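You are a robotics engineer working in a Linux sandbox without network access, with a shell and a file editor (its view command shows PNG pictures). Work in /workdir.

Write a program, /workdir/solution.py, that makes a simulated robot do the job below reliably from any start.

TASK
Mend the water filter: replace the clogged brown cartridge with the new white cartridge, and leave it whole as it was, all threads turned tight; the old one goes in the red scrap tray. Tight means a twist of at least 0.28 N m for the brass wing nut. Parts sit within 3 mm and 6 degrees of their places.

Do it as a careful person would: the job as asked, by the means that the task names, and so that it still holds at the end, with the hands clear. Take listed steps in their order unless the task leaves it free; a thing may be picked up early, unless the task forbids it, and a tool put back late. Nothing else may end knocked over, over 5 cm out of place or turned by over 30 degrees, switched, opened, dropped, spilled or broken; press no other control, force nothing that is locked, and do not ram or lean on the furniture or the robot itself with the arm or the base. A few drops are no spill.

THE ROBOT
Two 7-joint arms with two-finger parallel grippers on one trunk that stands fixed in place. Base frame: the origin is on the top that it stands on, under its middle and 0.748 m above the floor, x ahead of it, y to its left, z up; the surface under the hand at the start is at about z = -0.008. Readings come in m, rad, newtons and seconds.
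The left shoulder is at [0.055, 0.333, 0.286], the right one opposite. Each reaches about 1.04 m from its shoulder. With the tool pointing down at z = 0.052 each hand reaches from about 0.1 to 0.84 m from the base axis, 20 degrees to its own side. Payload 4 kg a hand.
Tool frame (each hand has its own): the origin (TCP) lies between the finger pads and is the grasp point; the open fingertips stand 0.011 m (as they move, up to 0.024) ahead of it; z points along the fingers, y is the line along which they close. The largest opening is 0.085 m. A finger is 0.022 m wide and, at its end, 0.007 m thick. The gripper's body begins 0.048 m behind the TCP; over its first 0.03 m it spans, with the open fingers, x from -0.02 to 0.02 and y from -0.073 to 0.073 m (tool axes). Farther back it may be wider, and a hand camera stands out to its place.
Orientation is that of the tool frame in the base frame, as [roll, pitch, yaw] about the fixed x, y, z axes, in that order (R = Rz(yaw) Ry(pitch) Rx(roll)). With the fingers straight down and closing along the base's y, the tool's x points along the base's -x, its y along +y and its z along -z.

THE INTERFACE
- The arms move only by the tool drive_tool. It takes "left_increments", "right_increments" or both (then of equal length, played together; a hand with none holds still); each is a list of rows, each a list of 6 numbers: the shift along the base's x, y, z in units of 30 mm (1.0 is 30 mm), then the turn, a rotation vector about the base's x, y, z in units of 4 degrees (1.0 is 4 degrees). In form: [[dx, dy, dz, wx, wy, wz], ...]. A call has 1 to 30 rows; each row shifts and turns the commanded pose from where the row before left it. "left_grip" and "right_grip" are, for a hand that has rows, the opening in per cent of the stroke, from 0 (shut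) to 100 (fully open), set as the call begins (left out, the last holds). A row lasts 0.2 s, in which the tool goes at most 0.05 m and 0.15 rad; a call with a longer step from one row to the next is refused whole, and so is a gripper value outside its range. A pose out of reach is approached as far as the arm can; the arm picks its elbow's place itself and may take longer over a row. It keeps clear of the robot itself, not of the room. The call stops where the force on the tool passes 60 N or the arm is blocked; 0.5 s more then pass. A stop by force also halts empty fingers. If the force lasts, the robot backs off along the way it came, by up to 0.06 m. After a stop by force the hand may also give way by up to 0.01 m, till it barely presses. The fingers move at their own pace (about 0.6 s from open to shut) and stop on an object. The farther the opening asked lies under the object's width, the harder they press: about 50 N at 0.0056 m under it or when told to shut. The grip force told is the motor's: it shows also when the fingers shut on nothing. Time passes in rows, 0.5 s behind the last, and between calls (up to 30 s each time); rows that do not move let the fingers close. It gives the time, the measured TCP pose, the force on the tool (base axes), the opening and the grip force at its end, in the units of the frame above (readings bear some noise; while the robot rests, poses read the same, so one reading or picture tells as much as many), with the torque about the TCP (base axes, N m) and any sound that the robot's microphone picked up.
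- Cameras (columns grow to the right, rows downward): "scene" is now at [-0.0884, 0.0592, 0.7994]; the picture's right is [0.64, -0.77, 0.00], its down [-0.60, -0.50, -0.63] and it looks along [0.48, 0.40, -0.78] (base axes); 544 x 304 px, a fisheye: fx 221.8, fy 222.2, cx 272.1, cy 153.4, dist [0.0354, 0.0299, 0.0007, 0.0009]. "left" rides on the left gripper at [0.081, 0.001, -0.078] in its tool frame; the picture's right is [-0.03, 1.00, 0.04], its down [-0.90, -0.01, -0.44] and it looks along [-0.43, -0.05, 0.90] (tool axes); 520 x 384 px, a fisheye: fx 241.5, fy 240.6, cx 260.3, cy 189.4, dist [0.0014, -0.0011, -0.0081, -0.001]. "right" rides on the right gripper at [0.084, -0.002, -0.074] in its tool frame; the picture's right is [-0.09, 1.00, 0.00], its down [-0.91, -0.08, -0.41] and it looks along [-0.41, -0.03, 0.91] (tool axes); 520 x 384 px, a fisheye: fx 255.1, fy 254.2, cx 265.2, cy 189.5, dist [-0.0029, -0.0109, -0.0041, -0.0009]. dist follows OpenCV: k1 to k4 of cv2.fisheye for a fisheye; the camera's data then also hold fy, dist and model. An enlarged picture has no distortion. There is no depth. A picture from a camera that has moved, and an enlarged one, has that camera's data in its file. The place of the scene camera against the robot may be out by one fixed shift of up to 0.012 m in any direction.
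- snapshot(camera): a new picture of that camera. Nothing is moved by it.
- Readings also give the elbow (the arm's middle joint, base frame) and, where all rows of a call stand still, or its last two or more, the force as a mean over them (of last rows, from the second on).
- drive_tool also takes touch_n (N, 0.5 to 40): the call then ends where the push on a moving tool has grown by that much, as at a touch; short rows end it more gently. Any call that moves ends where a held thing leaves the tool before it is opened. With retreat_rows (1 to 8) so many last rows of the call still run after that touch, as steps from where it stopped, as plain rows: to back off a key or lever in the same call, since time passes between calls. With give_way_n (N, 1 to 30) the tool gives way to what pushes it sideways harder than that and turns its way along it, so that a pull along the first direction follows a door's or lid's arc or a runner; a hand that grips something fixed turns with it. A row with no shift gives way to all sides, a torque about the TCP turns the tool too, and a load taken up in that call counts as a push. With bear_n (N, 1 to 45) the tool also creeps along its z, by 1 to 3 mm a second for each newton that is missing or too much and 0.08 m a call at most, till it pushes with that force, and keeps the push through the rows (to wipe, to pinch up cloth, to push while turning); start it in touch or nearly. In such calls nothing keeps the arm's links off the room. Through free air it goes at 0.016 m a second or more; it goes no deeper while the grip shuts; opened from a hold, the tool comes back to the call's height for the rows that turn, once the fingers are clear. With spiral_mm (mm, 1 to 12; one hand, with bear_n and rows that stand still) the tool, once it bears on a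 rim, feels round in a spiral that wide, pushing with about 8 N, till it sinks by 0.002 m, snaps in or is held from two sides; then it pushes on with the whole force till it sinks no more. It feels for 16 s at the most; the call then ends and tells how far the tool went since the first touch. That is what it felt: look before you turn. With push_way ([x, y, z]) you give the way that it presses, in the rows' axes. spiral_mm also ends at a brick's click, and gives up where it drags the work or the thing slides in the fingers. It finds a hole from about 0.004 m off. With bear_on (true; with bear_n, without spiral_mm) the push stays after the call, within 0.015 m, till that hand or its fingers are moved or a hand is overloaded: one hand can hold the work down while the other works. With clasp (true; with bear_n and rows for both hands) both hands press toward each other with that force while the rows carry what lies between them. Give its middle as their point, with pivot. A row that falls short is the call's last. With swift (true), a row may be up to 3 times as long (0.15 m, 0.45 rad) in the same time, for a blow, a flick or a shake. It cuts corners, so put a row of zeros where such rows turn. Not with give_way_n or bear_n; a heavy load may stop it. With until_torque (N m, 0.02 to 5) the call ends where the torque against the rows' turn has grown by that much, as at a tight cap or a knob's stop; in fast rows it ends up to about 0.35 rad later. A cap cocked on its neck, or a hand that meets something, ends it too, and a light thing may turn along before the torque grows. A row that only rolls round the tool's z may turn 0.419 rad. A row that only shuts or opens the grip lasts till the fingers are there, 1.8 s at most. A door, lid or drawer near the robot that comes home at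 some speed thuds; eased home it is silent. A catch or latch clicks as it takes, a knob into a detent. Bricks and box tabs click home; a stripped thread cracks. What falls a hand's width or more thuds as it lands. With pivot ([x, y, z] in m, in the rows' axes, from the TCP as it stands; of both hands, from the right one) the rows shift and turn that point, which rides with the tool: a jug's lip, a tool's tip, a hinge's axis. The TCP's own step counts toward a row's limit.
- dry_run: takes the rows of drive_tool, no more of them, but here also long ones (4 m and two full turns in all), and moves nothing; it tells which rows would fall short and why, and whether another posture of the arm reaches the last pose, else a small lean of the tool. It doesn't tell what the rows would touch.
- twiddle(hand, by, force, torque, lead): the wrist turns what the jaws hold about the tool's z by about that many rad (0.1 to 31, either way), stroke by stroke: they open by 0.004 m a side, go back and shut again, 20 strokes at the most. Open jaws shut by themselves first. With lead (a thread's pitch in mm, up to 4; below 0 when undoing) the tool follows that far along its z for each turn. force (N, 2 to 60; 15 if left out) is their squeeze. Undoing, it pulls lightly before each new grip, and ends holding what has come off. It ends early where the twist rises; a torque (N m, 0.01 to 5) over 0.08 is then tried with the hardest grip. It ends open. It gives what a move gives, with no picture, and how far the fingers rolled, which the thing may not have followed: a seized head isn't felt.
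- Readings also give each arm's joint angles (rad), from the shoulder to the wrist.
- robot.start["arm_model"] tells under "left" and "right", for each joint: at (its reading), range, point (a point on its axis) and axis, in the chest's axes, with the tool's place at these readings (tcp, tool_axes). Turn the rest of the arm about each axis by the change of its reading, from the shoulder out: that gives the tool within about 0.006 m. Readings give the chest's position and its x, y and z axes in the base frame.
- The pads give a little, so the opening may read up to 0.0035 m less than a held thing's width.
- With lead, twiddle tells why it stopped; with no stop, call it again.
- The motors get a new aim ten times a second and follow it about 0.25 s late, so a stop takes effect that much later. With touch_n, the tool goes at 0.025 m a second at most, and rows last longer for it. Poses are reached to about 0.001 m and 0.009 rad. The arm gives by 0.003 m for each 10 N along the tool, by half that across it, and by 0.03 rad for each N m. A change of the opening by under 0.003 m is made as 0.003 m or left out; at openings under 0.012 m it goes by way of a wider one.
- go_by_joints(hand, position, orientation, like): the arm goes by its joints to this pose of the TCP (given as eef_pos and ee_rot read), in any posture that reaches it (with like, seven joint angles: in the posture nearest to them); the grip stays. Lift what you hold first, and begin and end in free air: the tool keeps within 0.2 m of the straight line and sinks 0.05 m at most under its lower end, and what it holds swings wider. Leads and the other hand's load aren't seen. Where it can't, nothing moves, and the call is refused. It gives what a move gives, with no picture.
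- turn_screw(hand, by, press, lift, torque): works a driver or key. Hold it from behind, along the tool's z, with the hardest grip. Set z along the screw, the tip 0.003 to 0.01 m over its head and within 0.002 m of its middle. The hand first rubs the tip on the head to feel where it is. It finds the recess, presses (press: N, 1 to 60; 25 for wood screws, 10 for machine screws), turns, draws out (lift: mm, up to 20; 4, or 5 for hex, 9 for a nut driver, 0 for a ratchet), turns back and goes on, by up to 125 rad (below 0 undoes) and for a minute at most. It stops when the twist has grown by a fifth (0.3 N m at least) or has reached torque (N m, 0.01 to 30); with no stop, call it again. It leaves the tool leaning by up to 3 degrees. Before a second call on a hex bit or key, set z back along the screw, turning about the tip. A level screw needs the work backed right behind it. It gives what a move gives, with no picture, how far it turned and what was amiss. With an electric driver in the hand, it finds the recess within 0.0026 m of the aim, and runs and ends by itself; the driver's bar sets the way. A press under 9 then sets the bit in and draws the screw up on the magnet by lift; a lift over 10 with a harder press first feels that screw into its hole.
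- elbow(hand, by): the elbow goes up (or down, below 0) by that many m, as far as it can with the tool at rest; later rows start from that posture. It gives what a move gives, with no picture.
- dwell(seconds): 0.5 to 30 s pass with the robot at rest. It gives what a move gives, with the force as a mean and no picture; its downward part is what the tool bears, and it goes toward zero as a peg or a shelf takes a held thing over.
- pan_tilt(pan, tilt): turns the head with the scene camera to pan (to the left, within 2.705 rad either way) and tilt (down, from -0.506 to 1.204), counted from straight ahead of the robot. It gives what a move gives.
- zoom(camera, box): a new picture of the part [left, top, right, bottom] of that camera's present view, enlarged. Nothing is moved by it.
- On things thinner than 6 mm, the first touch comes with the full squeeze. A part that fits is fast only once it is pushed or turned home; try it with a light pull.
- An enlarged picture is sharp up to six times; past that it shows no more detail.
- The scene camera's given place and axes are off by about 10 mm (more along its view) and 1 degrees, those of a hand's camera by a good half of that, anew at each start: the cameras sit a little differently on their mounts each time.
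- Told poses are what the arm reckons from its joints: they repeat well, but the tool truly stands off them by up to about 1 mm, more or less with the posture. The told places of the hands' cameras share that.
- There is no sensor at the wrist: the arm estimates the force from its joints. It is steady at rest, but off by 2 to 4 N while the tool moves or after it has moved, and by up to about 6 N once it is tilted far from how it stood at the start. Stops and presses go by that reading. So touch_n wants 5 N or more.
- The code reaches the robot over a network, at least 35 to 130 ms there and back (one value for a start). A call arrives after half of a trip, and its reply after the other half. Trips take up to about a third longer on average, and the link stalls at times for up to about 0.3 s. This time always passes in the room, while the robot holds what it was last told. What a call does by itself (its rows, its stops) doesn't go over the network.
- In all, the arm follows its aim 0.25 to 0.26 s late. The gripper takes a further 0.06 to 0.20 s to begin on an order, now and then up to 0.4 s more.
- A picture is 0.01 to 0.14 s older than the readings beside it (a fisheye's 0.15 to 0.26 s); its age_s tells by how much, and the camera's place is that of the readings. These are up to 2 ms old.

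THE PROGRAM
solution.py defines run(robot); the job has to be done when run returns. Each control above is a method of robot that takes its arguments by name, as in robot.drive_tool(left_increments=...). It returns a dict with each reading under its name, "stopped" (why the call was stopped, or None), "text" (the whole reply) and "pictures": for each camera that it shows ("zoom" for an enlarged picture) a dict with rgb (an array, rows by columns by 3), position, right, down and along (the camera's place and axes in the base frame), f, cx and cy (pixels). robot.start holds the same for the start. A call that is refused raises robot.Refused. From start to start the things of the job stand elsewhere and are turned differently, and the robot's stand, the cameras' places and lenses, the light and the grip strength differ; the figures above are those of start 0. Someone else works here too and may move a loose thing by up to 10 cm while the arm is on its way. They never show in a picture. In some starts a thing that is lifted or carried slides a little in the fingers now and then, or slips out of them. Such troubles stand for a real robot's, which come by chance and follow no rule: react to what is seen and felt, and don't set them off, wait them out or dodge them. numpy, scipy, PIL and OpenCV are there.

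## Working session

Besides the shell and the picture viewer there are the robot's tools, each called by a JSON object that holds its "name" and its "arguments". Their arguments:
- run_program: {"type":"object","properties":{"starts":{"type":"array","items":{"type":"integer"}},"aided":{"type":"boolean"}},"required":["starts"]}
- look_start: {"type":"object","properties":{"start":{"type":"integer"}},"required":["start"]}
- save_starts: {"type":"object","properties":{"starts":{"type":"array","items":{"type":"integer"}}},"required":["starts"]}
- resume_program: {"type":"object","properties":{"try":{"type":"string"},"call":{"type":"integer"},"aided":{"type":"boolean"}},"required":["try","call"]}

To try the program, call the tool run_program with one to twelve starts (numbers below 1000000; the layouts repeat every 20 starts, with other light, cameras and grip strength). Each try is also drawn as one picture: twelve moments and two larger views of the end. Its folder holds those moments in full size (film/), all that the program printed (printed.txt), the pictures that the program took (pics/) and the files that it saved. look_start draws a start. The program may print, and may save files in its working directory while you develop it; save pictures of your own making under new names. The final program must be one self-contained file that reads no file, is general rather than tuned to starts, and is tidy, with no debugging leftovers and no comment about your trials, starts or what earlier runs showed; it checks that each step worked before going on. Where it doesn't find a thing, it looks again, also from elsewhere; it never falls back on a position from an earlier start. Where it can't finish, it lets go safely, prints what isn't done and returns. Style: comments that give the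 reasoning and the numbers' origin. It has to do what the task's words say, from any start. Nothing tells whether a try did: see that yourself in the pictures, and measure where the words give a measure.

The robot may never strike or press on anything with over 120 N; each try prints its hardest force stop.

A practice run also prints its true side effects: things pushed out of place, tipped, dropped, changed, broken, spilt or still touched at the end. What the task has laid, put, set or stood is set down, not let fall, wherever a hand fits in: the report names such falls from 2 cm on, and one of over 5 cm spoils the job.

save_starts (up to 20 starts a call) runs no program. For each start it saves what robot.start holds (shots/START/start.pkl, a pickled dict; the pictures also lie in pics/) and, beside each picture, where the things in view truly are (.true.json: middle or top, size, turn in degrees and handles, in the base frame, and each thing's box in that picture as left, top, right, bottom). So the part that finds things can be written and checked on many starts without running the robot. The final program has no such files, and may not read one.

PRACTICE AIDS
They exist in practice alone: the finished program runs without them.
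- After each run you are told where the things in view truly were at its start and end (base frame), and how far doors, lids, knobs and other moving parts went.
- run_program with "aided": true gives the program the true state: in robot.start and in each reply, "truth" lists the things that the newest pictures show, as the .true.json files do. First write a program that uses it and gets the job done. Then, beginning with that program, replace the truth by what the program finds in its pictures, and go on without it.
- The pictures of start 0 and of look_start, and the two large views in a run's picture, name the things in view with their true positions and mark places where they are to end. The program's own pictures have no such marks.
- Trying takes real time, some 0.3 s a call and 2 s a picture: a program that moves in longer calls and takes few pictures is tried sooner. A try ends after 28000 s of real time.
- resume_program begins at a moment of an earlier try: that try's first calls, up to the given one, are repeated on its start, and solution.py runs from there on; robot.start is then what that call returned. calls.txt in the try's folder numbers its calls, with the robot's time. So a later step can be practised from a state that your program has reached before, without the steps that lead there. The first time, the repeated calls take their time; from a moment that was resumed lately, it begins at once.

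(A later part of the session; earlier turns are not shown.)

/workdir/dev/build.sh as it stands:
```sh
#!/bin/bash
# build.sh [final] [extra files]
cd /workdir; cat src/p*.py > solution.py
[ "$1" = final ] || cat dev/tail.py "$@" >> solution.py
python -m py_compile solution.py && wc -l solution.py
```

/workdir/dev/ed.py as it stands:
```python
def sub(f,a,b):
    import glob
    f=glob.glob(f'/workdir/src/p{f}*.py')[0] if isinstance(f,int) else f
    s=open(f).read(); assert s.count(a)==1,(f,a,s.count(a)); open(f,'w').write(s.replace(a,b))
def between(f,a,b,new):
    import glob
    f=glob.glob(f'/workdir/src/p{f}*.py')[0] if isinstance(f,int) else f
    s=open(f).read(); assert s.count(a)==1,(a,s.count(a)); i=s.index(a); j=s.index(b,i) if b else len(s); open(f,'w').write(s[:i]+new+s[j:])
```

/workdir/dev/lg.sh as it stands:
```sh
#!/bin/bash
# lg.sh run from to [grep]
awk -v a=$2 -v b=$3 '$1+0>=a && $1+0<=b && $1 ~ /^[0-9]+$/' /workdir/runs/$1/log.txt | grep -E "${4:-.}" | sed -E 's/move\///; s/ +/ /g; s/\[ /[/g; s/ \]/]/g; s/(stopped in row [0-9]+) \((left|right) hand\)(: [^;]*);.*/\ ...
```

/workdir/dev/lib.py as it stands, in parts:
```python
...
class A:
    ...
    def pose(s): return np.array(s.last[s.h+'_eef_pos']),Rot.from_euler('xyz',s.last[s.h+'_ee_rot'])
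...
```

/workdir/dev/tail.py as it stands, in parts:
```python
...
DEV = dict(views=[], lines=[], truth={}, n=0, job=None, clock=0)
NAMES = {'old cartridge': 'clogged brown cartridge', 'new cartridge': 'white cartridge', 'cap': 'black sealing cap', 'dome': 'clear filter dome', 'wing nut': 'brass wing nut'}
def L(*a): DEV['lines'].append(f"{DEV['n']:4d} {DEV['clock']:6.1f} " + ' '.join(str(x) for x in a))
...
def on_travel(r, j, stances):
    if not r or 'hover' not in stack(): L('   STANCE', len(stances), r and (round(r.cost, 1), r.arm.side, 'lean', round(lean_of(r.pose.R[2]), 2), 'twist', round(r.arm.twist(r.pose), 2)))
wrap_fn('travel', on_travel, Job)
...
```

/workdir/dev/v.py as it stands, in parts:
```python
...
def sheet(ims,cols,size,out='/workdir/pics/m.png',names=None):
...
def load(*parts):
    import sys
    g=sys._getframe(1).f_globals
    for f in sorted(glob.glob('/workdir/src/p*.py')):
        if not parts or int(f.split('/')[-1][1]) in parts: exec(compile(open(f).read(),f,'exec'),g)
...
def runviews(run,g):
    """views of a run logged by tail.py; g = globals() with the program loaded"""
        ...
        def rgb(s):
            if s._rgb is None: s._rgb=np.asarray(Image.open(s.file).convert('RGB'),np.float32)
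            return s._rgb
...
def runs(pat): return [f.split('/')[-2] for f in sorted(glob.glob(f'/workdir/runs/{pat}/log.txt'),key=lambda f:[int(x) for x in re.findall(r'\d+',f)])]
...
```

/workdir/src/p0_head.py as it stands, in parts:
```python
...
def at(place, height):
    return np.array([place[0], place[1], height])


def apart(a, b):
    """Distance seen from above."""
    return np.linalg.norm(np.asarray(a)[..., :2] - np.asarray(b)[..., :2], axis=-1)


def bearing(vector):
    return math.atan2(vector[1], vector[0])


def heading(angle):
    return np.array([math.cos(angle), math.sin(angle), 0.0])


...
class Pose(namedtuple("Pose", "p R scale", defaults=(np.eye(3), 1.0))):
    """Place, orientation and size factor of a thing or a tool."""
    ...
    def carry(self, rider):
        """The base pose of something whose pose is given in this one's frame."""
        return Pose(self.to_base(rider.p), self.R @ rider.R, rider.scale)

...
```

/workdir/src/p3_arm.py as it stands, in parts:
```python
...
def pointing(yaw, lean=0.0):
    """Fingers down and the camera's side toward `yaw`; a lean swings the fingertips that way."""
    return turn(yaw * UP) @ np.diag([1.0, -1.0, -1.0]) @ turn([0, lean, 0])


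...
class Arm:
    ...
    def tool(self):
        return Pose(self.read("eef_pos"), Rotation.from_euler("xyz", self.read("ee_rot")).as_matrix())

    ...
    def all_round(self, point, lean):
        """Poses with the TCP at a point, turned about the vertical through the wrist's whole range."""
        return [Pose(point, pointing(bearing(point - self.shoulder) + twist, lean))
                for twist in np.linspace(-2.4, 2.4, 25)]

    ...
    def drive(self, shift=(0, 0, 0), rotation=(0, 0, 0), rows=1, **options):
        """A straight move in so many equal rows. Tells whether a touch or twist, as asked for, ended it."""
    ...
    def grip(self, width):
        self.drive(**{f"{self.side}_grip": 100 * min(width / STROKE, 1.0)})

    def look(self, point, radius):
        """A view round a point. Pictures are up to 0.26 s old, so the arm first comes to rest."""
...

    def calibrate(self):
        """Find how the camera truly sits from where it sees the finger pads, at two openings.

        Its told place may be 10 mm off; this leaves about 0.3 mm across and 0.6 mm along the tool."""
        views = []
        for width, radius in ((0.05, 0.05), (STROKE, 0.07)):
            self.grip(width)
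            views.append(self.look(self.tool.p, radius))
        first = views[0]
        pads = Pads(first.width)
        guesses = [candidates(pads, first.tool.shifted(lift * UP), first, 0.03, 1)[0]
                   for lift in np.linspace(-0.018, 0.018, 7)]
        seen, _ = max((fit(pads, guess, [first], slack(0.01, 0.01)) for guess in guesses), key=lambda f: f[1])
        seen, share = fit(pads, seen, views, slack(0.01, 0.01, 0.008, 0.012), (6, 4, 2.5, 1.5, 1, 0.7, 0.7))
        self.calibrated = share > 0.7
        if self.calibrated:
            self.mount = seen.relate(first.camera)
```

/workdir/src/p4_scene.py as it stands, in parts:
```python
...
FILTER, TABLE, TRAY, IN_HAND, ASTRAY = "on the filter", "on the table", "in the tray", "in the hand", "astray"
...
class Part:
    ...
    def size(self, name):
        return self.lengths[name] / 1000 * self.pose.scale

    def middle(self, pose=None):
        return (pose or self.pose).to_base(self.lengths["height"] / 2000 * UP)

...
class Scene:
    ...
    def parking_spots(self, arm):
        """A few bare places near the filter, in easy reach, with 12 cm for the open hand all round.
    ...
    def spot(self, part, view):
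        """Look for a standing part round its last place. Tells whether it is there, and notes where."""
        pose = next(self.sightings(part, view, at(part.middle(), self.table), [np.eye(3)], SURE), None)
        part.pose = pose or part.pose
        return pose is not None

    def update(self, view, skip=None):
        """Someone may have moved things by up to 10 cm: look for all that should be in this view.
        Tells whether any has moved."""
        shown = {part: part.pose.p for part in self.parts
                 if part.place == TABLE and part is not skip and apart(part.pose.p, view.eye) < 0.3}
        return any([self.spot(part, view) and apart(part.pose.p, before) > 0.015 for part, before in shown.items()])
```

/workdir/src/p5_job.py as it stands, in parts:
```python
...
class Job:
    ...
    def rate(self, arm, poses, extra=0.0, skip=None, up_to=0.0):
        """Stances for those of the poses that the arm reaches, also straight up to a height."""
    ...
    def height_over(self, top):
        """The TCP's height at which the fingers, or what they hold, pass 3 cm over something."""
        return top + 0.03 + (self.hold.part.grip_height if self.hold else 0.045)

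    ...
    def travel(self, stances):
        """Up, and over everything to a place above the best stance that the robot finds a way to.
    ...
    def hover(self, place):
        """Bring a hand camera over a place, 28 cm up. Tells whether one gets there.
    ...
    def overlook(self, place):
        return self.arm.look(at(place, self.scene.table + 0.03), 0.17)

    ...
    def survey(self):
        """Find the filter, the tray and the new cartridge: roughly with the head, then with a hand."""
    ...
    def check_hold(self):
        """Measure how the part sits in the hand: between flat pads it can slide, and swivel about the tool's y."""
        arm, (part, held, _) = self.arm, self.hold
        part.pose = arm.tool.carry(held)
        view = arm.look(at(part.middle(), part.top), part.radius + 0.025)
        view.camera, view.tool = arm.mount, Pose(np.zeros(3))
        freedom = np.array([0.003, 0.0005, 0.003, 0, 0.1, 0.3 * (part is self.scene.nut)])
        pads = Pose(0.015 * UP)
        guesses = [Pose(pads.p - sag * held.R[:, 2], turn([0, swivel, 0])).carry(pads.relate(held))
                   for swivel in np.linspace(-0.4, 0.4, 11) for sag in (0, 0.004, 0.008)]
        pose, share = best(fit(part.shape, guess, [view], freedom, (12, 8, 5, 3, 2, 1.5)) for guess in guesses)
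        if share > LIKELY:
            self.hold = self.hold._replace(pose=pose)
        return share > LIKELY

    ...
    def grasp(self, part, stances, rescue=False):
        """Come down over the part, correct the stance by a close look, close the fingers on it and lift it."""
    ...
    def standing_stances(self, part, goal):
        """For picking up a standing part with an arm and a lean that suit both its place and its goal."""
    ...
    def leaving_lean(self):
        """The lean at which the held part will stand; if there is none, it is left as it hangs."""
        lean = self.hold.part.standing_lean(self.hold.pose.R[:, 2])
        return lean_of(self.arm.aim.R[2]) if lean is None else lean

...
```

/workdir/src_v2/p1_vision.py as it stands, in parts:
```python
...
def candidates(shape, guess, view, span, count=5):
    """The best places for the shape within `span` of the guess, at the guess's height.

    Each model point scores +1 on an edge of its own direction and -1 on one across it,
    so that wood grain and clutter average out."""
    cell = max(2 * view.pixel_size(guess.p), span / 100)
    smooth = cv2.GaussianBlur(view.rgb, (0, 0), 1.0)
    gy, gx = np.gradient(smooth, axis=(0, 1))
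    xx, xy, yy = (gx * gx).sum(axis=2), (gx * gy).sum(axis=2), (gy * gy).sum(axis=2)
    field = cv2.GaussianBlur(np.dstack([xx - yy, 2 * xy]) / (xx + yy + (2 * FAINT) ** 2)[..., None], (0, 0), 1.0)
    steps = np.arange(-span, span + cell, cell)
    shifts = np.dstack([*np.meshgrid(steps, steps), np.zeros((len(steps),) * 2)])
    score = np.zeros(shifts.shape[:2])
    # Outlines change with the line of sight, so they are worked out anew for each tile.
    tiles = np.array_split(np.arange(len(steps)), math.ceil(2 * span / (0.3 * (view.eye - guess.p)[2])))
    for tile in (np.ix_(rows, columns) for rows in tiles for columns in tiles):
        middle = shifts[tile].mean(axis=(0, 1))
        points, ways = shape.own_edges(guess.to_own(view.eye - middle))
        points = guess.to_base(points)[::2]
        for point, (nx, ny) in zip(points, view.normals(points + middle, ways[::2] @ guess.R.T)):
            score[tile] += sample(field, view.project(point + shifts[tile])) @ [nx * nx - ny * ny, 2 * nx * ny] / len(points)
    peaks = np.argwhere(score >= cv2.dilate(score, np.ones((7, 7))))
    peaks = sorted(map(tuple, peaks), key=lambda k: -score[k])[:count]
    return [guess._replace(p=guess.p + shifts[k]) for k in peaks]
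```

{"name": "run_program", "arguments": {"starts": [1,6,9,13], "aided": true}}

```text
start 1: the program ran to its end; ended at 358 s after 198 calls; force stops 0; side effects: none; picture: runs/020_start1/film.png
truly, at the start (base frame, m): white cartridge middle [0.292, -0.2, 0.037], turned -159.0 degrees; black sealing cap middle [0.299, -0.041, 0.131], turned -91.0 degrees; clear filter dome middle [0.299, -0.041, 0.102], turned -91.0 degrees; brass wing nut middle [0.299, -0.041, 0.18], turned -91.0 degrees; clogged brown cartridge middle [0.299, -0.041, 0.081], turned -91.0 degrees; bore scrap top [0.297, 0.209, -0.004], turned -87.0 degrees; leaflet middle [0.579, -0.007, 0.124], turned -105.0 degrees; red scrap tray middle [0.297, 0.209, 0.007], turned -87.0 degrees
truly, at the end (base frame, m): white cartridge middle [0.292, -0.2, 0.037], turned -159.0 degrees; black sealing cap middle [0.299, -0.041, 0.131], turned -91.0 degrees; clear filter dome middle [0.226, -0.124, 0.032], turned 23.0 degrees; brass wing nut middle [0.458, 0.322, 0.002], turned -159.0 degrees; clogged brown cartridge middle [0.299, -0.041, 0.081], turned -91.0 degrees; bore scrap top [0.297, 0.209, -0.004], turned -87.0 degrees
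198  line 789, in array_split
    raise ValueError('number sections must be larger than 0.') from None
ValueError: number sections must be larger than 0.

end 198 357.9

start 6: the program ran to its end; ended at 8193 s after 1854 calls; force stops 0; side effects: none; picture: runs/020_start6/film.png
truly, at the start (base frame, m): white cartridge middle [0.416, 0.196, 0.04], turned -158.0 degrees; black sealing cap middle [0.503, 0.077, 0.135], turned -177.0 degrees; clear filter dome middle [0.503, 0.077, 0.106], turned -177.0 degrees; brass wing nut middle [0.503, 0.077, 0.186], turned -41.0 degrees; clogged brown cartridge middle [0.503, 0.077, 0.085], turned -177.0 degrees; bore scrap top [0.753, 0.087, -0.002], turned 165.0 degrees; leaflet middle [0.431, -0.188, 0.123], turned -167.0 degrees
truly, at the end (base frame, m): white cartridge middle [0.416, 0.196, 0.04], turned -158.0 degrees; black sealing cap middle [0.503, 0.077, 0.135], turned -177.0 degrees; clear filter dome middle [0.721, 0.064, 0.052], turned -40.0 degrees; brass wing nut middle [0.33, 0.066, 0.005], turned 158.0 degrees; clogged brown cartridge middle [0.503, 0.077, 0.085], turned -177.0 degrees; bore scrap top [0.753, 0.084, -0.002], turned 166.0 degrees
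1820 Giving up: the dome could not be put on the table
1820 
end 1821 8193.4

start 9: the program ran to its end; ended at 288 s after 144 calls; force stops 0; side effects: none; picture: runs/020_start9/film.png
truly, at the start (base frame, m): white cartridge middle [0.242, -0.169, 0.041], turned -115.0 degrees; black sealing cap middle [0.22, -0.027, 0.136], turned -89.0 degrees; clear filter dome middle [0.22, -0.027, 0.108], turned -89.0 degrees; brass wing nut middle [0.22, -0.027, 0.188], turned -149.0 degrees; clogged brown cartridge middle [0.22, -0.027, 0.086], turned -89.0 degrees; bore scrap top [0.228, 0.217, -0.001], turned -105.0 degrees; leaflet middle [0.517, -0.105, 0.128], turned -92.0 degrees; red scrap tray middle [0.228, 0.217, 0.01], turned -105.0 degrees
truly, at the end (base frame, m): white cartridge middle [0.242, -0.169, 0.041], turned -115.0 degrees; black sealing cap middle [0.22, -0.027, 0.136], turned -89.0 degrees; clear filter dome middle [0.22, -0.027, 0.108], turned -89.0 degrees; brass wing nut middle [0.407, 0.043, 0.003], turned -11.0 degrees; clogged brown cartridge middle [0.22, -0.027, 0.086], turned -89.0 degrees; bore scrap top [0.228, 0.217, -0.001], turned -105.0 degrees; leaflet middle [0.522, -0.106, 0.128], turned -93.0 degrees; red scrap tray middle [0.228, 0.217, 0.01], turned -105.0 degrees
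144  line 789, in array_split
    raise ValueError('number sections must be larger than 0.') from None
ValueError: number sections must be larger than 0.

end 144 288.2

start 13: the program ran to its end; ended at 7686 s after 1883 calls; force stops 0; side effects: none; picture: runs/020_start13/film.png
truly, at the start (base frame, m): white cartridge middle [0.329, 0.35, 0.04], turned -88.0 degrees; black sealing cap middle [0.362, 0.185, 0.14], turned -148.0 degrees; clear filter dome middle [0.362, 0.185, 0.11], turned -148.0 degrees; brass wing nut middle [0.362, 0.185, 0.192], turned -148.0 degrees; clogged brown cartridge middle [0.362, 0.185, 0.087], turned -148.0 degrees; bore scrap top [0.573, 0.321, -0.004], turned -164.0 degrees; leaflet middle [0.513, -0.048, 0.127], turned -138.0 degrees
truly, at the end (base frame, m): white cartridge middle [0.329, 0.35, 0.04], turned -88.0 degrees; black sealing cap middle [0.362, 0.185, 0.14], turned -164.0 degrees; clear filter dome middle [0.361, 0.2, 0.139], turned -143.0 degrees; brass wing nut middle [0.179, 0.185, 0.004], turned 170.0 degrees; clogged brown cartridge middle [0.362, 0.186, 0.087], turned -152.0 degrees; bore scrap top [0.573, 0.321, -0.004], turned -164.0 degrees
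1847 Giving up: the dome could not be put on the table
1847 
end 1848 7685.6
```

```bash
cd /workdir && for s in 1 9; do echo == $s; dev/lg.sh 020_start$s 0 2000 'DROP|STEP|PRINT|INSPECT|STANCE|REFUSED|MOVED' | tail -n +2| head -30; grep -B12 ValueError runs/020_start$s/log.txt | grep 'File' | head -4; done; for s in 6 13; do echo == $s; dev/lg.sh 020_start$s 0 2000 'DROP|STEP|PRINT|INSPECT|STANCE|REFUSED|MOVED' | tail -n +2| head -24; done
```

```text
== 1
120 STANCE 25 (np.float64(0.0), 'left', 'lean', 0.02, 'twist', 0.0)
124 DROP wing nut from [0.189 -0.088 0.239] to [0.19, -0.088, 0.002] tilt 0 r 0.119
124 PRINT Trying again: injected
136 INSPECT True wing nut on the table guess [188. -87. 4.] err [-1. 1. 1.] tilt 1 true [0.19, -0.088, 0.002] 0
137 STANCE 3 (np.float64(6.2), 'left', 'lean', 0.0, 'twist', -0.89)
149 STANCE 125 (np.float64(4.1), 'left', 'lean', -0.0, 'twist', 0.0)
162 STEP wing nut on the table calls 136
164 STANCE 98 (np.float64(0.0), 'left', 'lean', 0.0, 'twist', 0.0)
175 STANCE 25 (np.float64(0.0), 'left', 'lean', -0.26, 'twist', 0.0)
179 DROP dome from [0.268 -0.054 0.352] to [0.226, -0.124, 0.032] tilt 90 r 0.11
179 PRINT Trying again: injected
190 INSPECT True dome on the table guess [226. -123. 33.] err [-0. 1. 1.] tilt 90 true [0.226, -0.124, 0.032] 90
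198 STEP dome on the table calls 36
198 PRINT line 789, in array_split
  File "solution.py", line 1492, in w
  File "solution.py", line 952, in travel
  File "solution.py", line 640, in calibrate
  File "solution.py", line 353, in candidates
== 9
89 STANCE 23 (np.float64(0.0), 'left', 'lean', 0.47, 'twist', 0.0)
93 DROP wing nut from [0.295 0.071 0.244] to [0.407, 0.043, 0.003] tilt 90 r 0.201
93 PRINT Trying again: injected
106 INSPECT True wing nut on the table guess [404. 42. 5.] err [-2. -1. -0.] tilt 90 true [0.407, 0.043, 0.003] 90
109 STANCE 187 (np.float64(48.5), 'left', 'lean', 1.25, 'twist', -0.59)
123 PRINT Trying again: something is in the way to the wing nut
136 INSPECT True wing nut on the table guess [405. 41. 5.] err [-2. -2. 2.] tilt 90 true [0.407, 0.043, 0.003] 90
144 STEP wing nut on the table calls 119
144 PRINT line 789, in array_split
  File "solution.py", line 1492, in w
  File "solution.py", line 952, in travel
  File "solution.py", line 640, in calibrate
  File "solution.py", line 353, in candidates
== 6
114 STANCE 25 (np.float64(0.0), 'left', 'lean', -0.07, 'twist', 0.0)
118 DROP wing nut from [0.552 0.165 0.244] to [0.471, 0.205, 0.005] tilt 0 r 0.132
118 PRINT Trying again: injected
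130 INSPECT True wing nut on the table guess [471. 204. 9.] err [-1. -1. 0.] tilt 0 true [0.471, 0.205, 0.005] 0
131 STANCE 3 (np.float64(7.6), 'left', 'lean', 0.0, 'twist', 0.7)
143 STANCE 125 (np.float64(2.0), 'left', 'lean', 0.01, 'twist', 0.0)
156 STEP wing nut on the table calls 130
158 STANCE 92 (np.float64(0.0), 'left', 'lean', 0.0, 'twist', 0.0)
169 STANCE 19 (np.float64(0.0), 'left', 'lean', 0.47, 'twist', 0.0)
173 DROP dome from [0.567 0.192 0.358] to [0.721, 0.064, 0.052] tilt 110 r 0.219
173 PRINT Trying again: injected
184 INSPECT False dome astray guess [719. 106. 38.] err [-122. 119. 240.] tilt 27 true [0.721, 0.064, 0.052] 110
211 INSPECT False dome astray guess [502. 295. 38.] err [-122. 119. 240.] tilt 27 true [0.721, 0.064, 0.052] 110
224 INSPECT False dome astray guess [509. -42. 38.] err [-122. 119. 240.] tilt 27 true [0.721, 0.064, 0.052] 110
233 INSPECT False dome astray guess [717. 62. 38.] err [-122. 119. 240.] tilt 27 true [0.721, 0.064, 0.052] 110
239 INSPECT False dome astray guess [867. 104. 38.] err [-122. 119. 240.] tilt 27 true [0.721, 0.064, 0.052] 110
239 STANCE 0 None
248 INSPECT False dome astray guess [916. -9. 38.] err [-122. 119. 240.] tilt 27 true [0.721, 0.064, 0.052] 110
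270 INSPECT False dome astray guess [783. 418. 38.] err [-122. 119. 240.] tilt 27 true [0.721, 0.064, 0.052] 110
280 INSPECT False dome astray guess [569. -109. 38.] err [-122. 119. 240.] tilt 27 true [0.721, 0.064, 0.052] 110
287 INSPECT False dome astray guess [785. -72. 38.] err [-122. 119. 240.] tilt 27 true [0.721, 0.064, 0.052] 110
301 STANCE 0 None
301 STANCE 0 None
301 INSPECT False dome astray guess [1065. 338. 38.] err [-122. 119. 240.] tilt 27 true [0.721, 0.064, 0.052] 110
== 13
107 STANCE 23 (np.float64(0.0), 'left', 'lean', 0.43, 'twist', 0.0)
111 DROP wing nut from [0.288 0.046 0.251] to [0.398, -0.001, 0.001] tilt 90 r 0.189
111 PRINT Trying again: injected
124 INSPECT True wing nut on the table guess [395. -1. 3.] err [0. -2. -1.] tilt 89 true [0.398, -0.001, 0.001] 90
132 STANCE 187 (np.float64(13.3), 'right', 'lean', -0.33, 'twist', 1.34)
143 MOVED brass wing nut [0.398, -0.001, 0.001] -> [0.394, -0.004, 0.001] tilt 96
147 REFUSED set_down/bring/swing/swing right [0.186 0.178 0.336] [0.9 0.2 0. 2.3 1.1 -0.9 -0.6] it found no way there; nothing
149 STANCE 24 (np.float64(11.4), 'right', 'lean', 1.23, 'twist', 0.4)
162 STEP wing nut on the table calls 136
167 STANCE 90 (np.float64(0.6), 'right', 'lean', 0.0, 'twist', 0.0)
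178 STANCE 17 (np.float64(0.0), 'right', 'lean', 0.29, 'twist', 0.0)
182 DROP dome from [0.346 0.17 0.371] to [0.361, 0.2, 0.139] tilt 20 r 0.016
182 PRINT Trying again: injected
190 INSPECT False dome astray guess [362. 184. 111.] err [-4. -12. 158.] tilt 16 true [0.361, 0.2, 0.139] 20
209 INSPECT False dome astray guess [538. 46. 37.] err [-4. -12. 158.] tilt 16 true [0.361, 0.2, 0.139] 20
222 INSPECT False dome astray guess [81. 121. 37.] err [-4. -12. 158.] tilt 16 true [0.361, 0.2, 0.139] 20
234 INSPECT False dome astray guess [610. 70. 37.] err [-4. -12. 158.] tilt 16 true [0.361, 0.2, 0.139] 20
241 INSPECT False dome astray guess [475. 243. 37.] err [-4. -12. 158.] tilt 16 true [0.361, 0.2, 0.139] 20
256 INSPECT False dome astray guess [280. 272. 37.] err [-4. -12. 158.] tilt 16 true [0.361, 0.2, 0.139] 20
281 INSPECT False dome astray guess [346. -70. 37.] err [-4. -12. 158.] tilt 16 true [0.361, 0.2, 0.139] 20
287 INSPECT False dome astray guess [329. -253. 37.] err [-4. -12. 158.] tilt 16 true [0.361, 0.2, 0.139] 20
293 INSPECT False dome astray guess [414. -172. 37.] err [-4. -12. 158.] tilt 16 true [0.361, 0.2, 0.139] 20
306 INSPECT False dome astray guess [660. 277. 37.] err [-4. -12. 158.] tilt 16 true [0.361, 0.2, 0.139] 20
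315 PRINT Trying again: the dome is nowhere to be seen
```

```bash
cd /workdir/dev && python - <<'E'
from ed import *
sub(3,'''            views.append(self.look(self.tool.p, radius))
''','''            views.append(self.look_at_hand(self.tool.p, radius, Pose(np.zeros(3), pointing(0))))
''')
sub(3,'''    def calibrate(self):''','''    def look_at_hand(self, point, radius, tool):
        """The same for what rides with the hand, as if the tool stood at the given pose."""
        view = self.look(point, radius)
        view.tool, view.camera = tool, tool.carry(self.mount)
        return view

    def calibrate(self):''')
sub(5,'''        view = arm.look(at(part.middle(), part.top), part.radius + 0.025)
        view.camera, view.tool = arm.mount, Pose(np.zeros(3))
''','''        view = arm.look_at_hand(at(part.middle(), part.top), part.radius + 0.025, Pose(np.zeros(3)))
''')
sub(1,"(0.3 * (view.eye - guess.p)[2])","(0.3 * np.linalg.norm(view.eye - guess.p))")
sub('tail.py',"round(r.cost, 1)","round(float(r.cost), 1)")
E
cat > gather.py <<'E'
# dev only: drop every part once and photograph where it ends
DEV['quiet'] = True
def work(j):
    j.survey(); s = j.scene
    g = np.random.default_rng(int(abs(j.arms[0].mount.p[0]) * 1e7))
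    for part in s.parts:
        try:
            if part.place != FILTER:
                j.hover(part.middle()); assert s.spot(part, j.overlook(part.middle()))
            j.grasp(part, j.standing_stances(part, TABLE)); arm = j.arm
            b = s.tray_floor if part is s.old else arm.aim.p if part is s.new else next(s.parking_spots(arm))[0]
            p = at(s.base.p + (.03 + .9 * g.uniform(0, 1) ** 2) * (b - s.base.p), j.height_over(s.rod_top))
            j.travel(j.rate(arm, arm.all_round(p, j.leaving_lean() + g.uniform(-.15, .15))))
            arm.grip(arm.width + .02); arm.drive(rows=10); arm.look(at(p, 0), .17)
            j.hold = None; part.place = ASTRAY
            j.hover(p); j.overlook(p).dev.update(case=part.name, place=p)
            t = DEV['truth'][NAMES[part.name]]; L('DROP', part.name, 'from r', round(float(apart(p, s.base.p)), 3), 'to', t['centre'], 'tilt', t.get('tilt'), 'r', round(float(apart(t['centre'], s.base.p)), 3), 'ran', round(float(apart(t['centre'], p)), 3))
            m = np.array(t['centre']) + g.normal(0, .005, 3)
            for side in (1, -1):
                if j.hover(m + 0.09 * heading(bearing(m - s.base.p) + side)):
                    j.arm.look(m, part.size("height") / 2 + 0.04).dev.update(case=part.name, place=m)
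            if part is s.dome and apart(m, s.base.p) < .04: break
        except (Mishap, AssertionError) as e: L('PRINT', e); break
Job.work = work
E
./build.sh dev/gather.py
```

```text
1556 solution.py
```

{"name": "run_program", "arguments": {"starts": [20,22,23,24,25,27,28,30,32,35,36,37], "aided": true}}

```text
start 20: the program ran to its end; ended at 234 s after 152 calls; force stops 0; side effects: none; picture: runs/021_start20/film.png
truly, at the start (base frame, m): white cartridge middle [0.13, 0.24, 0.037], turned 86.0 degrees; black sealing cap middle [0.37, 0.236, 0.131], turned -146.0 degrees; clear filter dome middle [0.37, 0.236, 0.103], turned -146.0 degrees; brass wing nut middle [0.37, 0.236, 0.18], turned -146.0 degrees; clogged brown cartridge middle [0.37, 0.236, 0.082], turned -146.0 degrees; bore scrap top [0.589, 0.36, -0.004], turned -140.0 degrees; leaflet middle [0.498, -0.083, 0.119], turned -162.0 degrees
truly, at the end (base frame, m): white cartridge middle [0.13, 0.24, 0.037], turned 86.0 degrees; black sealing cap middle [0.37, 0.236, 0.131], turned -146.0 degrees; clear filter dome middle [0.381, 0.227, 0.13], turned -155.0 degrees; brass wing nut middle [0.37, 0.138, -0.001], turned -21.0 degrees; clogged brown cartridge middle [0.37, 0.236, 0.082], turned -146.0 degrees; bore scrap top [0.589, 0.36, -0.004], turned -140.0 degrees
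151 The filter is mended
end 152 234.2

start 22: the program ran to its end; ended at 381 s after 235 calls; force stops 0; side effects: bore clogged was dropped, not set down; bore nut was dropped, not set down; picture: runs/021_start22/film.png
truly, at the start (base frame, m): white cartridge middle [0.285, -0.23, 0.039], turned -70.0 degrees; black sealing cap middle [0.289, -0.019, 0.14], turned -87.0 degrees; clear filter dome middle [0.289, -0.019, 0.11], turned -87.0 degrees; brass wing nut middle [0.289, -0.019, 0.195], turned -61.0 degrees; clogged brown cartridge middle [0.289, -0.019, 0.087], turned -87.0 degrees; bore scrap top [0.292, 0.235, -0.006], turned -80.0 degrees; leaflet middle [0.504, 0.001, 0.127], turned -95.0 degrees
truly, at the end (base frame, m): white cartridge middle [0.254, -0.135, 0.039], turned -65.0 degrees; black sealing cap middle [0.187, -0.055, 0.005], turned 79.0 degrees; clear filter dome middle [0.127, 0.016, 0.033], turned -137.0 degrees; brass wing nut middle [0.214, -0.048, -0.001], turned 5.0 degrees; clogged brown cartridge middle [0.233, 0.116, 0.019], turned -130.0 degrees; bore scrap top [0.292, 0.237, -0.006], turned -81.0 degrees
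234 The filter is mended
end 235 380.5

start 23: the program ran to its end; ended at 348 s after 221 calls; force stops 0; side effects: bore clogged was dropped, not set down; bore cartridge was dropped, not set down; picture: runs/021_start23/film.png
truly, at the start (base frame, m): white cartridge middle [0.207, -0.174, 0.041], turned 147.0 degrees; black sealing cap middle [0.322, -0.114, 0.138], turned -79.0 degrees; clear filter dome middle [0.322, -0.114, 0.109], turned -79.0 degrees; brass wing nut middle [0.322, -0.114, 0.19], turned 180.0 degrees; clogged brown cartridge middle [0.322, -0.114, 0.087], turned -79.0 degrees; bore scrap top [0.267, 0.151, -0.002], turned -82.0 degrees; leaflet middle [0.573, -0.106, 0.124], turned -76.0 degrees; red scrap tray middle [0.267, 0.151, 0.008], turned -82.0 degrees
truly, at the end (base frame, m): white cartridge middle [0.248, -0.206, 0.024], turned -48.0 degrees; black sealing cap middle [0.148, 0.068, 0.006], turned 45.0 degrees; clear filter dome middle [0.205, -0.037, 0.035], turned -81.0 degrees; brass wing nut middle [0.259, -0.158, 0.002], turned 29.0 degrees; clogged brown cartridge middle [0.21, 0.032, 0.021], turned -82.0 degrees; bore scrap top [0.267, 0.152, -0.002], turned -83.0 degrees
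220 The filter is mended
end 221 348.2

start 24: the program ran to its end; ended at 446 s after 260 calls; force stops 0; side effects: bore clogged was dropped, not set down; picture: runs/021_start24/film.png
truly, at the start (base frame, m): white cartridge middle [0.171, 0.064, 0.035], turned 52.0 degrees; black sealing cap middle [0.336, 0.176, 0.123], turned -138.0 degrees; clear filter dome middle [0.336, 0.176, 0.096], turned -138.0 degrees; brass wing nut middle [0.336, 0.176, 0.169], turned -138.0 degrees; clogged brown cartridge middle [0.336, 0.176, 0.077], turned -138.0 degrees; bore scrap top [0.521, 0.346, -0.003], turned -120.0 degrees; leaflet middle [0.594, -0.025, 0.131], turned -126.0 degrees
truly, at the end (base frame, m): white cartridge middle [0.328, 0.177, 0.089], turned -66.0 degrees; black sealing cap middle [0.424, 0.002, 0.007], turned -140.0 degrees; clear filter dome middle [0.344, -0.105, 0.03], turned -180.0 degrees; brass wing nut middle [0.558, 0.132, 0.0], turned -100.0 degrees; clogged brown cartridge middle [0.369, 0.479, 0.017], turned -144.0 degrees; bore scrap top [0.521, 0.346, -0.003], turned -120.0 degrees
259 The filter is mended
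end 260 446.1

start 25: the program ran to its end; ended at 168 s after 102 calls; force stops 0; side effects: none; picture: runs/021_start25/film.png
truly, at the start (base frame, m): white cartridge middle [0.184, -0.228, 0.039], turned -156.0 degrees; black sealing cap middle [0.259, -0.026, 0.133], turned -101.0 degrees; clear filter dome middle [0.259, -0.026, 0.105], turned -101.0 degrees; brass wing nut middle [0.259, -0.026, 0.182], turned -101.0 degrees; clogged brown cartridge middle [0.259, -0.026, 0.084], turned -101.0 degrees; bore scrap top [0.327, 0.232, -0.002], turned -84.0 degrees; leaflet middle [0.564, -0.125, 0.125], turned -92.0 degrees; red scrap tray middle [0.327, 0.232, 0.009], turned -84.0 degrees
truly, at the end (base frame, m): white cartridge middle [0.184, -0.228, 0.039], turned -156.0 degrees; black sealing cap middle [0.259, -0.026, 0.133], turned -101.0 degrees; clear filter dome middle [0.259, -0.026, 0.105], turned -101.0 degrees; brass wing nut middle [0.259, -0.026, 0.188], turned 15.0 degrees; clogged brown cartridge middle [0.259, -0.026, 0.084], turned -101.0 degrees; bore scrap top [0.327, 0.232, -0.002], turned -84.0 degrees
98 The filter is mended
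end 102 167.9

start 27: the program ran to its end; ended at 347 s after 217 calls; force stops 0; side effects: bore clogged was dropped, not set down; picture: runs/021_start27/film.png
truly, at the start (base frame, m): white cartridge middle [0.212, -0.2, 0.045], turned -61.0 degrees; black sealing cap middle [0.238, -0.056, 0.147], turned -87.0 degrees; clear filter dome middle [0.238, -0.056, 0.116], turned -87.0 degrees; brass wing nut middle [0.238, -0.056, 0.202], turned 134.0 degrees; clogged brown cartridge middle [0.238, -0.056, 0.093], turned -87.0 degrees; bore scrap top [0.195, 0.206, 0.001], turned -74.0 degrees; leaflet middle [0.574, -0.082, 0.137], turned -90.0 degrees; red scrap tray middle [0.195, 0.206, 0.012], turned -74.0 degrees
truly, at the end (base frame, m): white cartridge middle [0.137, -0.263, 0.024], turned 88.0 degrees; black sealing cap middle [0.381, 0.057, 0.009], turned 127.0 degrees; clear filter dome middle [0.414, 0.341, 0.04], turned -115.0 degrees; brass wing nut middle [0.23, 0.107, 0.008], turned -78.0 degrees; clogged brown cartridge middle [0.317, 0.024, 0.025], turned 39.0 degrees; bore scrap top [0.194, 0.208, 0.001], turned -74.0 degrees
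216 The filter is mended
end 217 347.3

start 28: the program ran to its end; ended at 395 s after 237 calls; force stops 0; side effects: bore clogged was dropped, not set down; bore nut was dropped, not set down; picture: runs/021_start28/film.png
truly, at the start (base frame, m): white cartridge middle [0.065, -0.219, 0.041], turned 16.0 degrees; black sealing cap middle [0.266, -0.088, 0.131], turned -89.0 degrees; clear filter dome middle [0.266, -0.088, 0.104], turned -89.0 degrees; brass wing nut middle [0.266, -0.088, 0.179], turned -142.0 degrees; clogged brown cartridge middle [0.266, -0.088, 0.084], turned -89.0 degrees; bore scrap top [0.243, 0.188, 0.001], turned -72.0 degrees; leaflet middle [0.535, -0.042, 0.129], turned -101.0 degrees
truly, at the end (base frame, m): 
236 The filter is mended
end 237 395.1

start 30: the program ran to its end; ended at 241 s after 154 calls; force stops 0; side effects: none; picture: runs/021_start30/film.png
truly, at the start (base frame, m): white cartridge middle [0.287, -0.232, 0.034], turned 127.0 degrees; black sealing cap middle [0.31, -0.037, 0.125], turned -85.0 degrees; clear filter dome middle [0.31, -0.037, 0.098], turned -85.0 degrees; brass wing nut middle [0.31, -0.037, 0.172], turned -85.0 degrees; clogged brown cartridge middle [0.31, -0.037, 0.077], turned -85.0 degrees; bore scrap top [0.308, 0.205, -0.006], turned -82.0 degrees; leaflet middle [0.616, -0.13, 0.119], turned -105.0 degrees; red scrap tray middle [0.308, 0.205, 0.006], turned -82.0 degrees
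truly, at the end (base frame, m): white cartridge middle [0.286, -0.26, 0.034], turned 112.0 degrees; black sealing cap middle [0.31, -0.038, 0.126], turned -108.0 degrees; clear filter dome middle [0.319, -0.049, 0.124], turned -82.0 degrees; brass wing nut middle [0.305, -0.202, -0.002], turned -57.0 degrees; clogged brown cartridge middle [0.31, -0.038, 0.078], turned -91.0 degrees; bore scrap top [0.308, 0.205, -0.006], turned -82.0 degrees
153 The filter is mended
end 154 240.6

start 32: the program ran to its end; ended at 201 s after 130 calls; force stops 0; side effects: none; picture: runs/021_start32/film.png
truly, at the start (base frame, m): white cartridge middle [0.342, -0.228, 0.038], turned -58.0 degrees; black sealing cap middle [0.279, -0.071, 0.128], turned -87.0 degrees; clear filter dome middle [0.279, -0.071, 0.101], turned -87.0 degrees; brass wing nut middle [0.279, -0.071, 0.176], turned 13.0 degrees; clogged brown cartridge middle [0.279, -0.071, 0.081], turned -87.0 degrees; bore scrap top [0.24, 0.178, -0.001], turned -74.0 degrees; leaflet middle [0.556, -0.158, 0.121], turned -92.0 degrees; red scrap tray middle [0.24, 0.178, 0.01], turned -74.0 degrees
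truly, at the end (base frame, m): white cartridge middle [0.342, -0.228, 0.038], turned -58.0 degrees; black sealing cap middle [0.279, -0.071, 0.129], turned -76.0 degrees; clear filter dome middle [0.289, -0.081, 0.126], turned -84.0 degrees; brass wing nut middle [0.312, 0.013, 0.005], turned 27.0 degrees; clogged brown cartridge middle [0.279, -0.071, 0.081], turned -84.0 degrees; bore scrap top [0.24, 0.178, -0.001], turned -74.0 degrees
129 The filter is mended
end 130 201.2

start 35: the program ran to its end; ended at 221 s after 140 calls; force stops 0; side effects: none; picture: runs/021_start35/film.png
truly, at the start (base frame, m): white cartridge middle [0.353, -0.289, 0.048], turned -16.0 degrees; black sealing cap middle [0.289, -0.018, 0.148], turned -85.0 degrees; clear filter dome middle [0.289, -0.018, 0.118], turned -85.0 degrees; brass wing nut middle [0.289, -0.018, 0.201], turned -1.0 degrees; clogged brown cartridge middle [0.289, -0.018, 0.095], turned -85.0 degrees; bore scrap top [0.272, 0.254, 0.003], turned -89.0 degrees
truly, at the end (base frame, m): white cartridge middle [0.353, -0.289, 0.048], turned -16.0 degrees; black sealing cap middle [0.29, -0.018, 0.15], turned -77.0 degrees; clear filter dome middle [0.306, -0.018, 0.146], turned -99.0 degrees; brass wing nut middle [0.219, -0.301, 0.007], turned -56.0 degrees; clogged brown cartridge middle [0.289, -0.018, 0.096], turned -77.0 degrees; bore scrap top [0.272, 0.254, 0.003], turned -89.0 degrees
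139 The filter is mended
end 140 221.1

start 36: the program ran to its end; ended at 241 s after 145 calls; force stops 0; side effects: bore nut was dropped, not set down; picture: runs/021_start36/film.png
truly, at the start (base frame, m): white cartridge middle [0.442, 0.114, 0.041], turned -83.0 degrees; black sealing cap middle [0.463, 0.026, 0.136], turned -176.0 degrees; clear filter dome middle [0.463, 0.026, 0.107], turned -176.0 degrees; brass wing nut middle [0.463, 0.026, 0.186], turned -176.0 degrees; clogged brown cartridge middle [0.463, 0.026, 0.086], turned -176.0 degrees; bore scrap top [0.701, 0.05, -0.002], turned -165.0 degrees; leaflet middle [0.396, -0.328, 0.132], turned -165.0 degrees
truly, at the end (base frame, m): white cartridge middle [0.442, 0.114, 0.041], turned -83.0 degrees; black sealing cap middle [0.463, 0.026, 0.136], turned -176.0 degrees; clear filter dome middle [0.464, 0.026, 0.107], turned -176.0 degrees; brass wing nut middle [0.264, 0.028, 0.003], turned -87.0 degrees; clogged brown cartridge middle [0.463, 0.026, 0.086], turned -176.0 degrees; bore scrap top [0.701, 0.05, -0.002], turned -165.0 degrees
138 The filter is mended
end 145 241.3

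start 37: the program ran to its end; ended at 276 s after 166 calls; force stops 0; side effects: none; picture: runs/021_start37/film.png
truly, at the start (base frame, m): white cartridge middle [0.302, -0.213, 0.039], turned -28.0 degrees; black sealing cap middle [0.267, -0.024, 0.13], turned -76.0 degrees; clear filter dome middle [0.267, -0.024, 0.102], turned -76.0 degrees; brass wing nut middle [0.267, -0.024, 0.177], turned -76.0 degrees; clogged brown cartridge middle [0.267, -0.024, 0.082], turned -76.0 degrees; bore scrap top [0.199, 0.219, -0.001], turned -76.0 degrees; leaflet middle [0.516, 0.117, 0.137], turned -66.0 degrees; red scrap tray middle [0.199, 0.219, 0.011], turned -76.0 degrees
truly, at the end (base frame, m): white cartridge middle [0.302, -0.213, 0.039], turned -28.0 degrees; black sealing cap middle [0.267, -0.024, 0.13], turned -81.0 degrees; clear filter dome middle [0.253, -0.021, 0.129], turned -75.0 degrees; brass wing nut middle [0.11, 0.022, 0.006], turned -175.0 degrees; clogged brown cartridge middle [0.267, -0.024, 0.083], turned -74.0 degrees; bore scrap top [0.199, 0.219, -0.001], turned -76.0 degrees
165 The filter is mended
end 166 276.4
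```

```bash
cd /workdir; for r in runs/021*; do echo == $r; dev/lg.sh $(basename $r) 0 2000 'DROP|PRINT|REFUSED' | grep -v mended | sed -E 's/DROP //; s/to \[[^,]*,[^,]*,/z/; s/\]//' | cut -c1-90; done; cd dev; python - <<'E'
from v import *
load(0,1,2)
ims=[];n=[]
for run in runs('021*'):
    L,vs=runviews(run,globals())
    cs={}
    for v in vs:
        if hasattr(v,'case'): cs.setdefault(v.case,[]).append(v)
    for k,c in cs.items():
        if len(c)>1: ims.append(c[1].rgb.astype(np.uint8)); n.append(run[-2:]+' '+k)
sheet(ims,8,190,names=n)
E
```

```text
== runs/021_start20
120 wing nut from r 0.155 z -0.001 tilt 121 r 0.098 ran 0.142
145 dome from r 0.021 z 0.13 tilt 20 r 0.014 ran 0.008
== runs/021_start22
122 wing nut from r 0.015 z -0.002 tilt 121 r 0.136 ran 0.122
147 dome from r 0.116 z 0.033 tilt 90 r 0.172 ran 0.127
173 cap from r 0.049 z 0.005 tilt 18 r 0.108 ran 0.063
199 old cartridge from r 0.009 z 0.019 tilt 90 r 0.147 ran 0.138
228 new cartridge from r 0.122 z 0.039 tilt 0 r 0.121 ran 0.033
== runs/021_start23
109 wing nut from r 0.008 z 0.003 tilt 90 r 0.074 ran 0.07
134 dome from r 0.053 z 0.037 tilt 93 r 0.122 ran 0.072
160 cap from r 0.073 z 0.006 tilt 0 r 0.172 ran 0.119
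185 old cartridge from r 0.129 z 0.022 tilt 90 r 0.167 ran 0.09
214 new cartridge from r 0.051 z 0.024 tilt 93 r 0.119 ran 0.075
== runs/021_start24
132 wing nut from r 0.014 z 0.0 tilt 90 r 0.226 ran 0.225
159 dome from r 0.056 z 0.03 tilt 90 r 0.281 ran 0.225
185 cap from r 0.087 z 0.007 tilt 132 r 0.194 ran 0.132
220 old cartridge from r 0.184 z 0.017 tilt 90 r 0.305 ran 0.201
253 new cartridge from r 0.006 z 0.089 tilt 0 r 0.008 ran 0.006
== runs/021_start25
98 PRINT stopped in row 5: the held thing left the tool
== runs/021_start27
102 wing nut from r 0.034 z 0.008 tilt 0 r 0.162 ran 0.141
127 dome from r 0.13 z 0.04 tilt 90 r 0.434 ran 0.316
153 cap from r 0.157 z 0.009 tilt 0 r 0.154 ran 0.002
180 old cartridge from r 0.165 z 0.025 tilt 90 r 0.112 ran 0.132
210 new cartridge from r 0.046 z 0.024 tilt 90 r 0.231 ran 0.187
== runs/021_start28
116 wing nut from r 0.028 z 0.161 tilt 0 r 0.035 ran 0.019
141 dome from r 0.043 z 0.036 tilt 90 r 0.514 ran 0.475
172 cap from r 0.31 z 0.013 tilt 159 r 0.148 ran 0.168
199 old cartridge from r 0.056 z 0.084 tilt 0 r 0.001 ran 0.056
230 new cartridge from r 0.099 z 0.041 tilt 0 r 0.242 ran 0.143
== runs/021_start30
122 wing nut from r 0.038 z -0.002 tilt 90 r 0.165 ran 0.152
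147 dome from r 0.005 z 0.124 tilt 21 r 0.015 ran 0.017
== runs/021_start32
98 wing nut from r 0.012 z 0.005 tilt 0 r 0.089 ran 0.077
123 dome from r 0.008 z 0.126 tilt 21 r 0.015 ran 0.019
== runs/021_start35
108 wing nut from r 0.013 z 0.007 tilt 90 r 0.291 ran 0.279
133 dome from r 0.005 z 0.146 tilt 21 r 0.017 ran 0.02
== runs/021_start36
122 wing nut from r 0.096 z 0.003 tilt 90 r 0.2 ran 0.109
138 PRINT stopped in row 6: the held thing left the tool
== runs/021_start37
134 wing nut from r 0.144 z 0.006 tilt 0 r 0.164 ran 0.152
159 dome from r 0.017 z 0.129 tilt 20 r 0.014 ran 0.014
```

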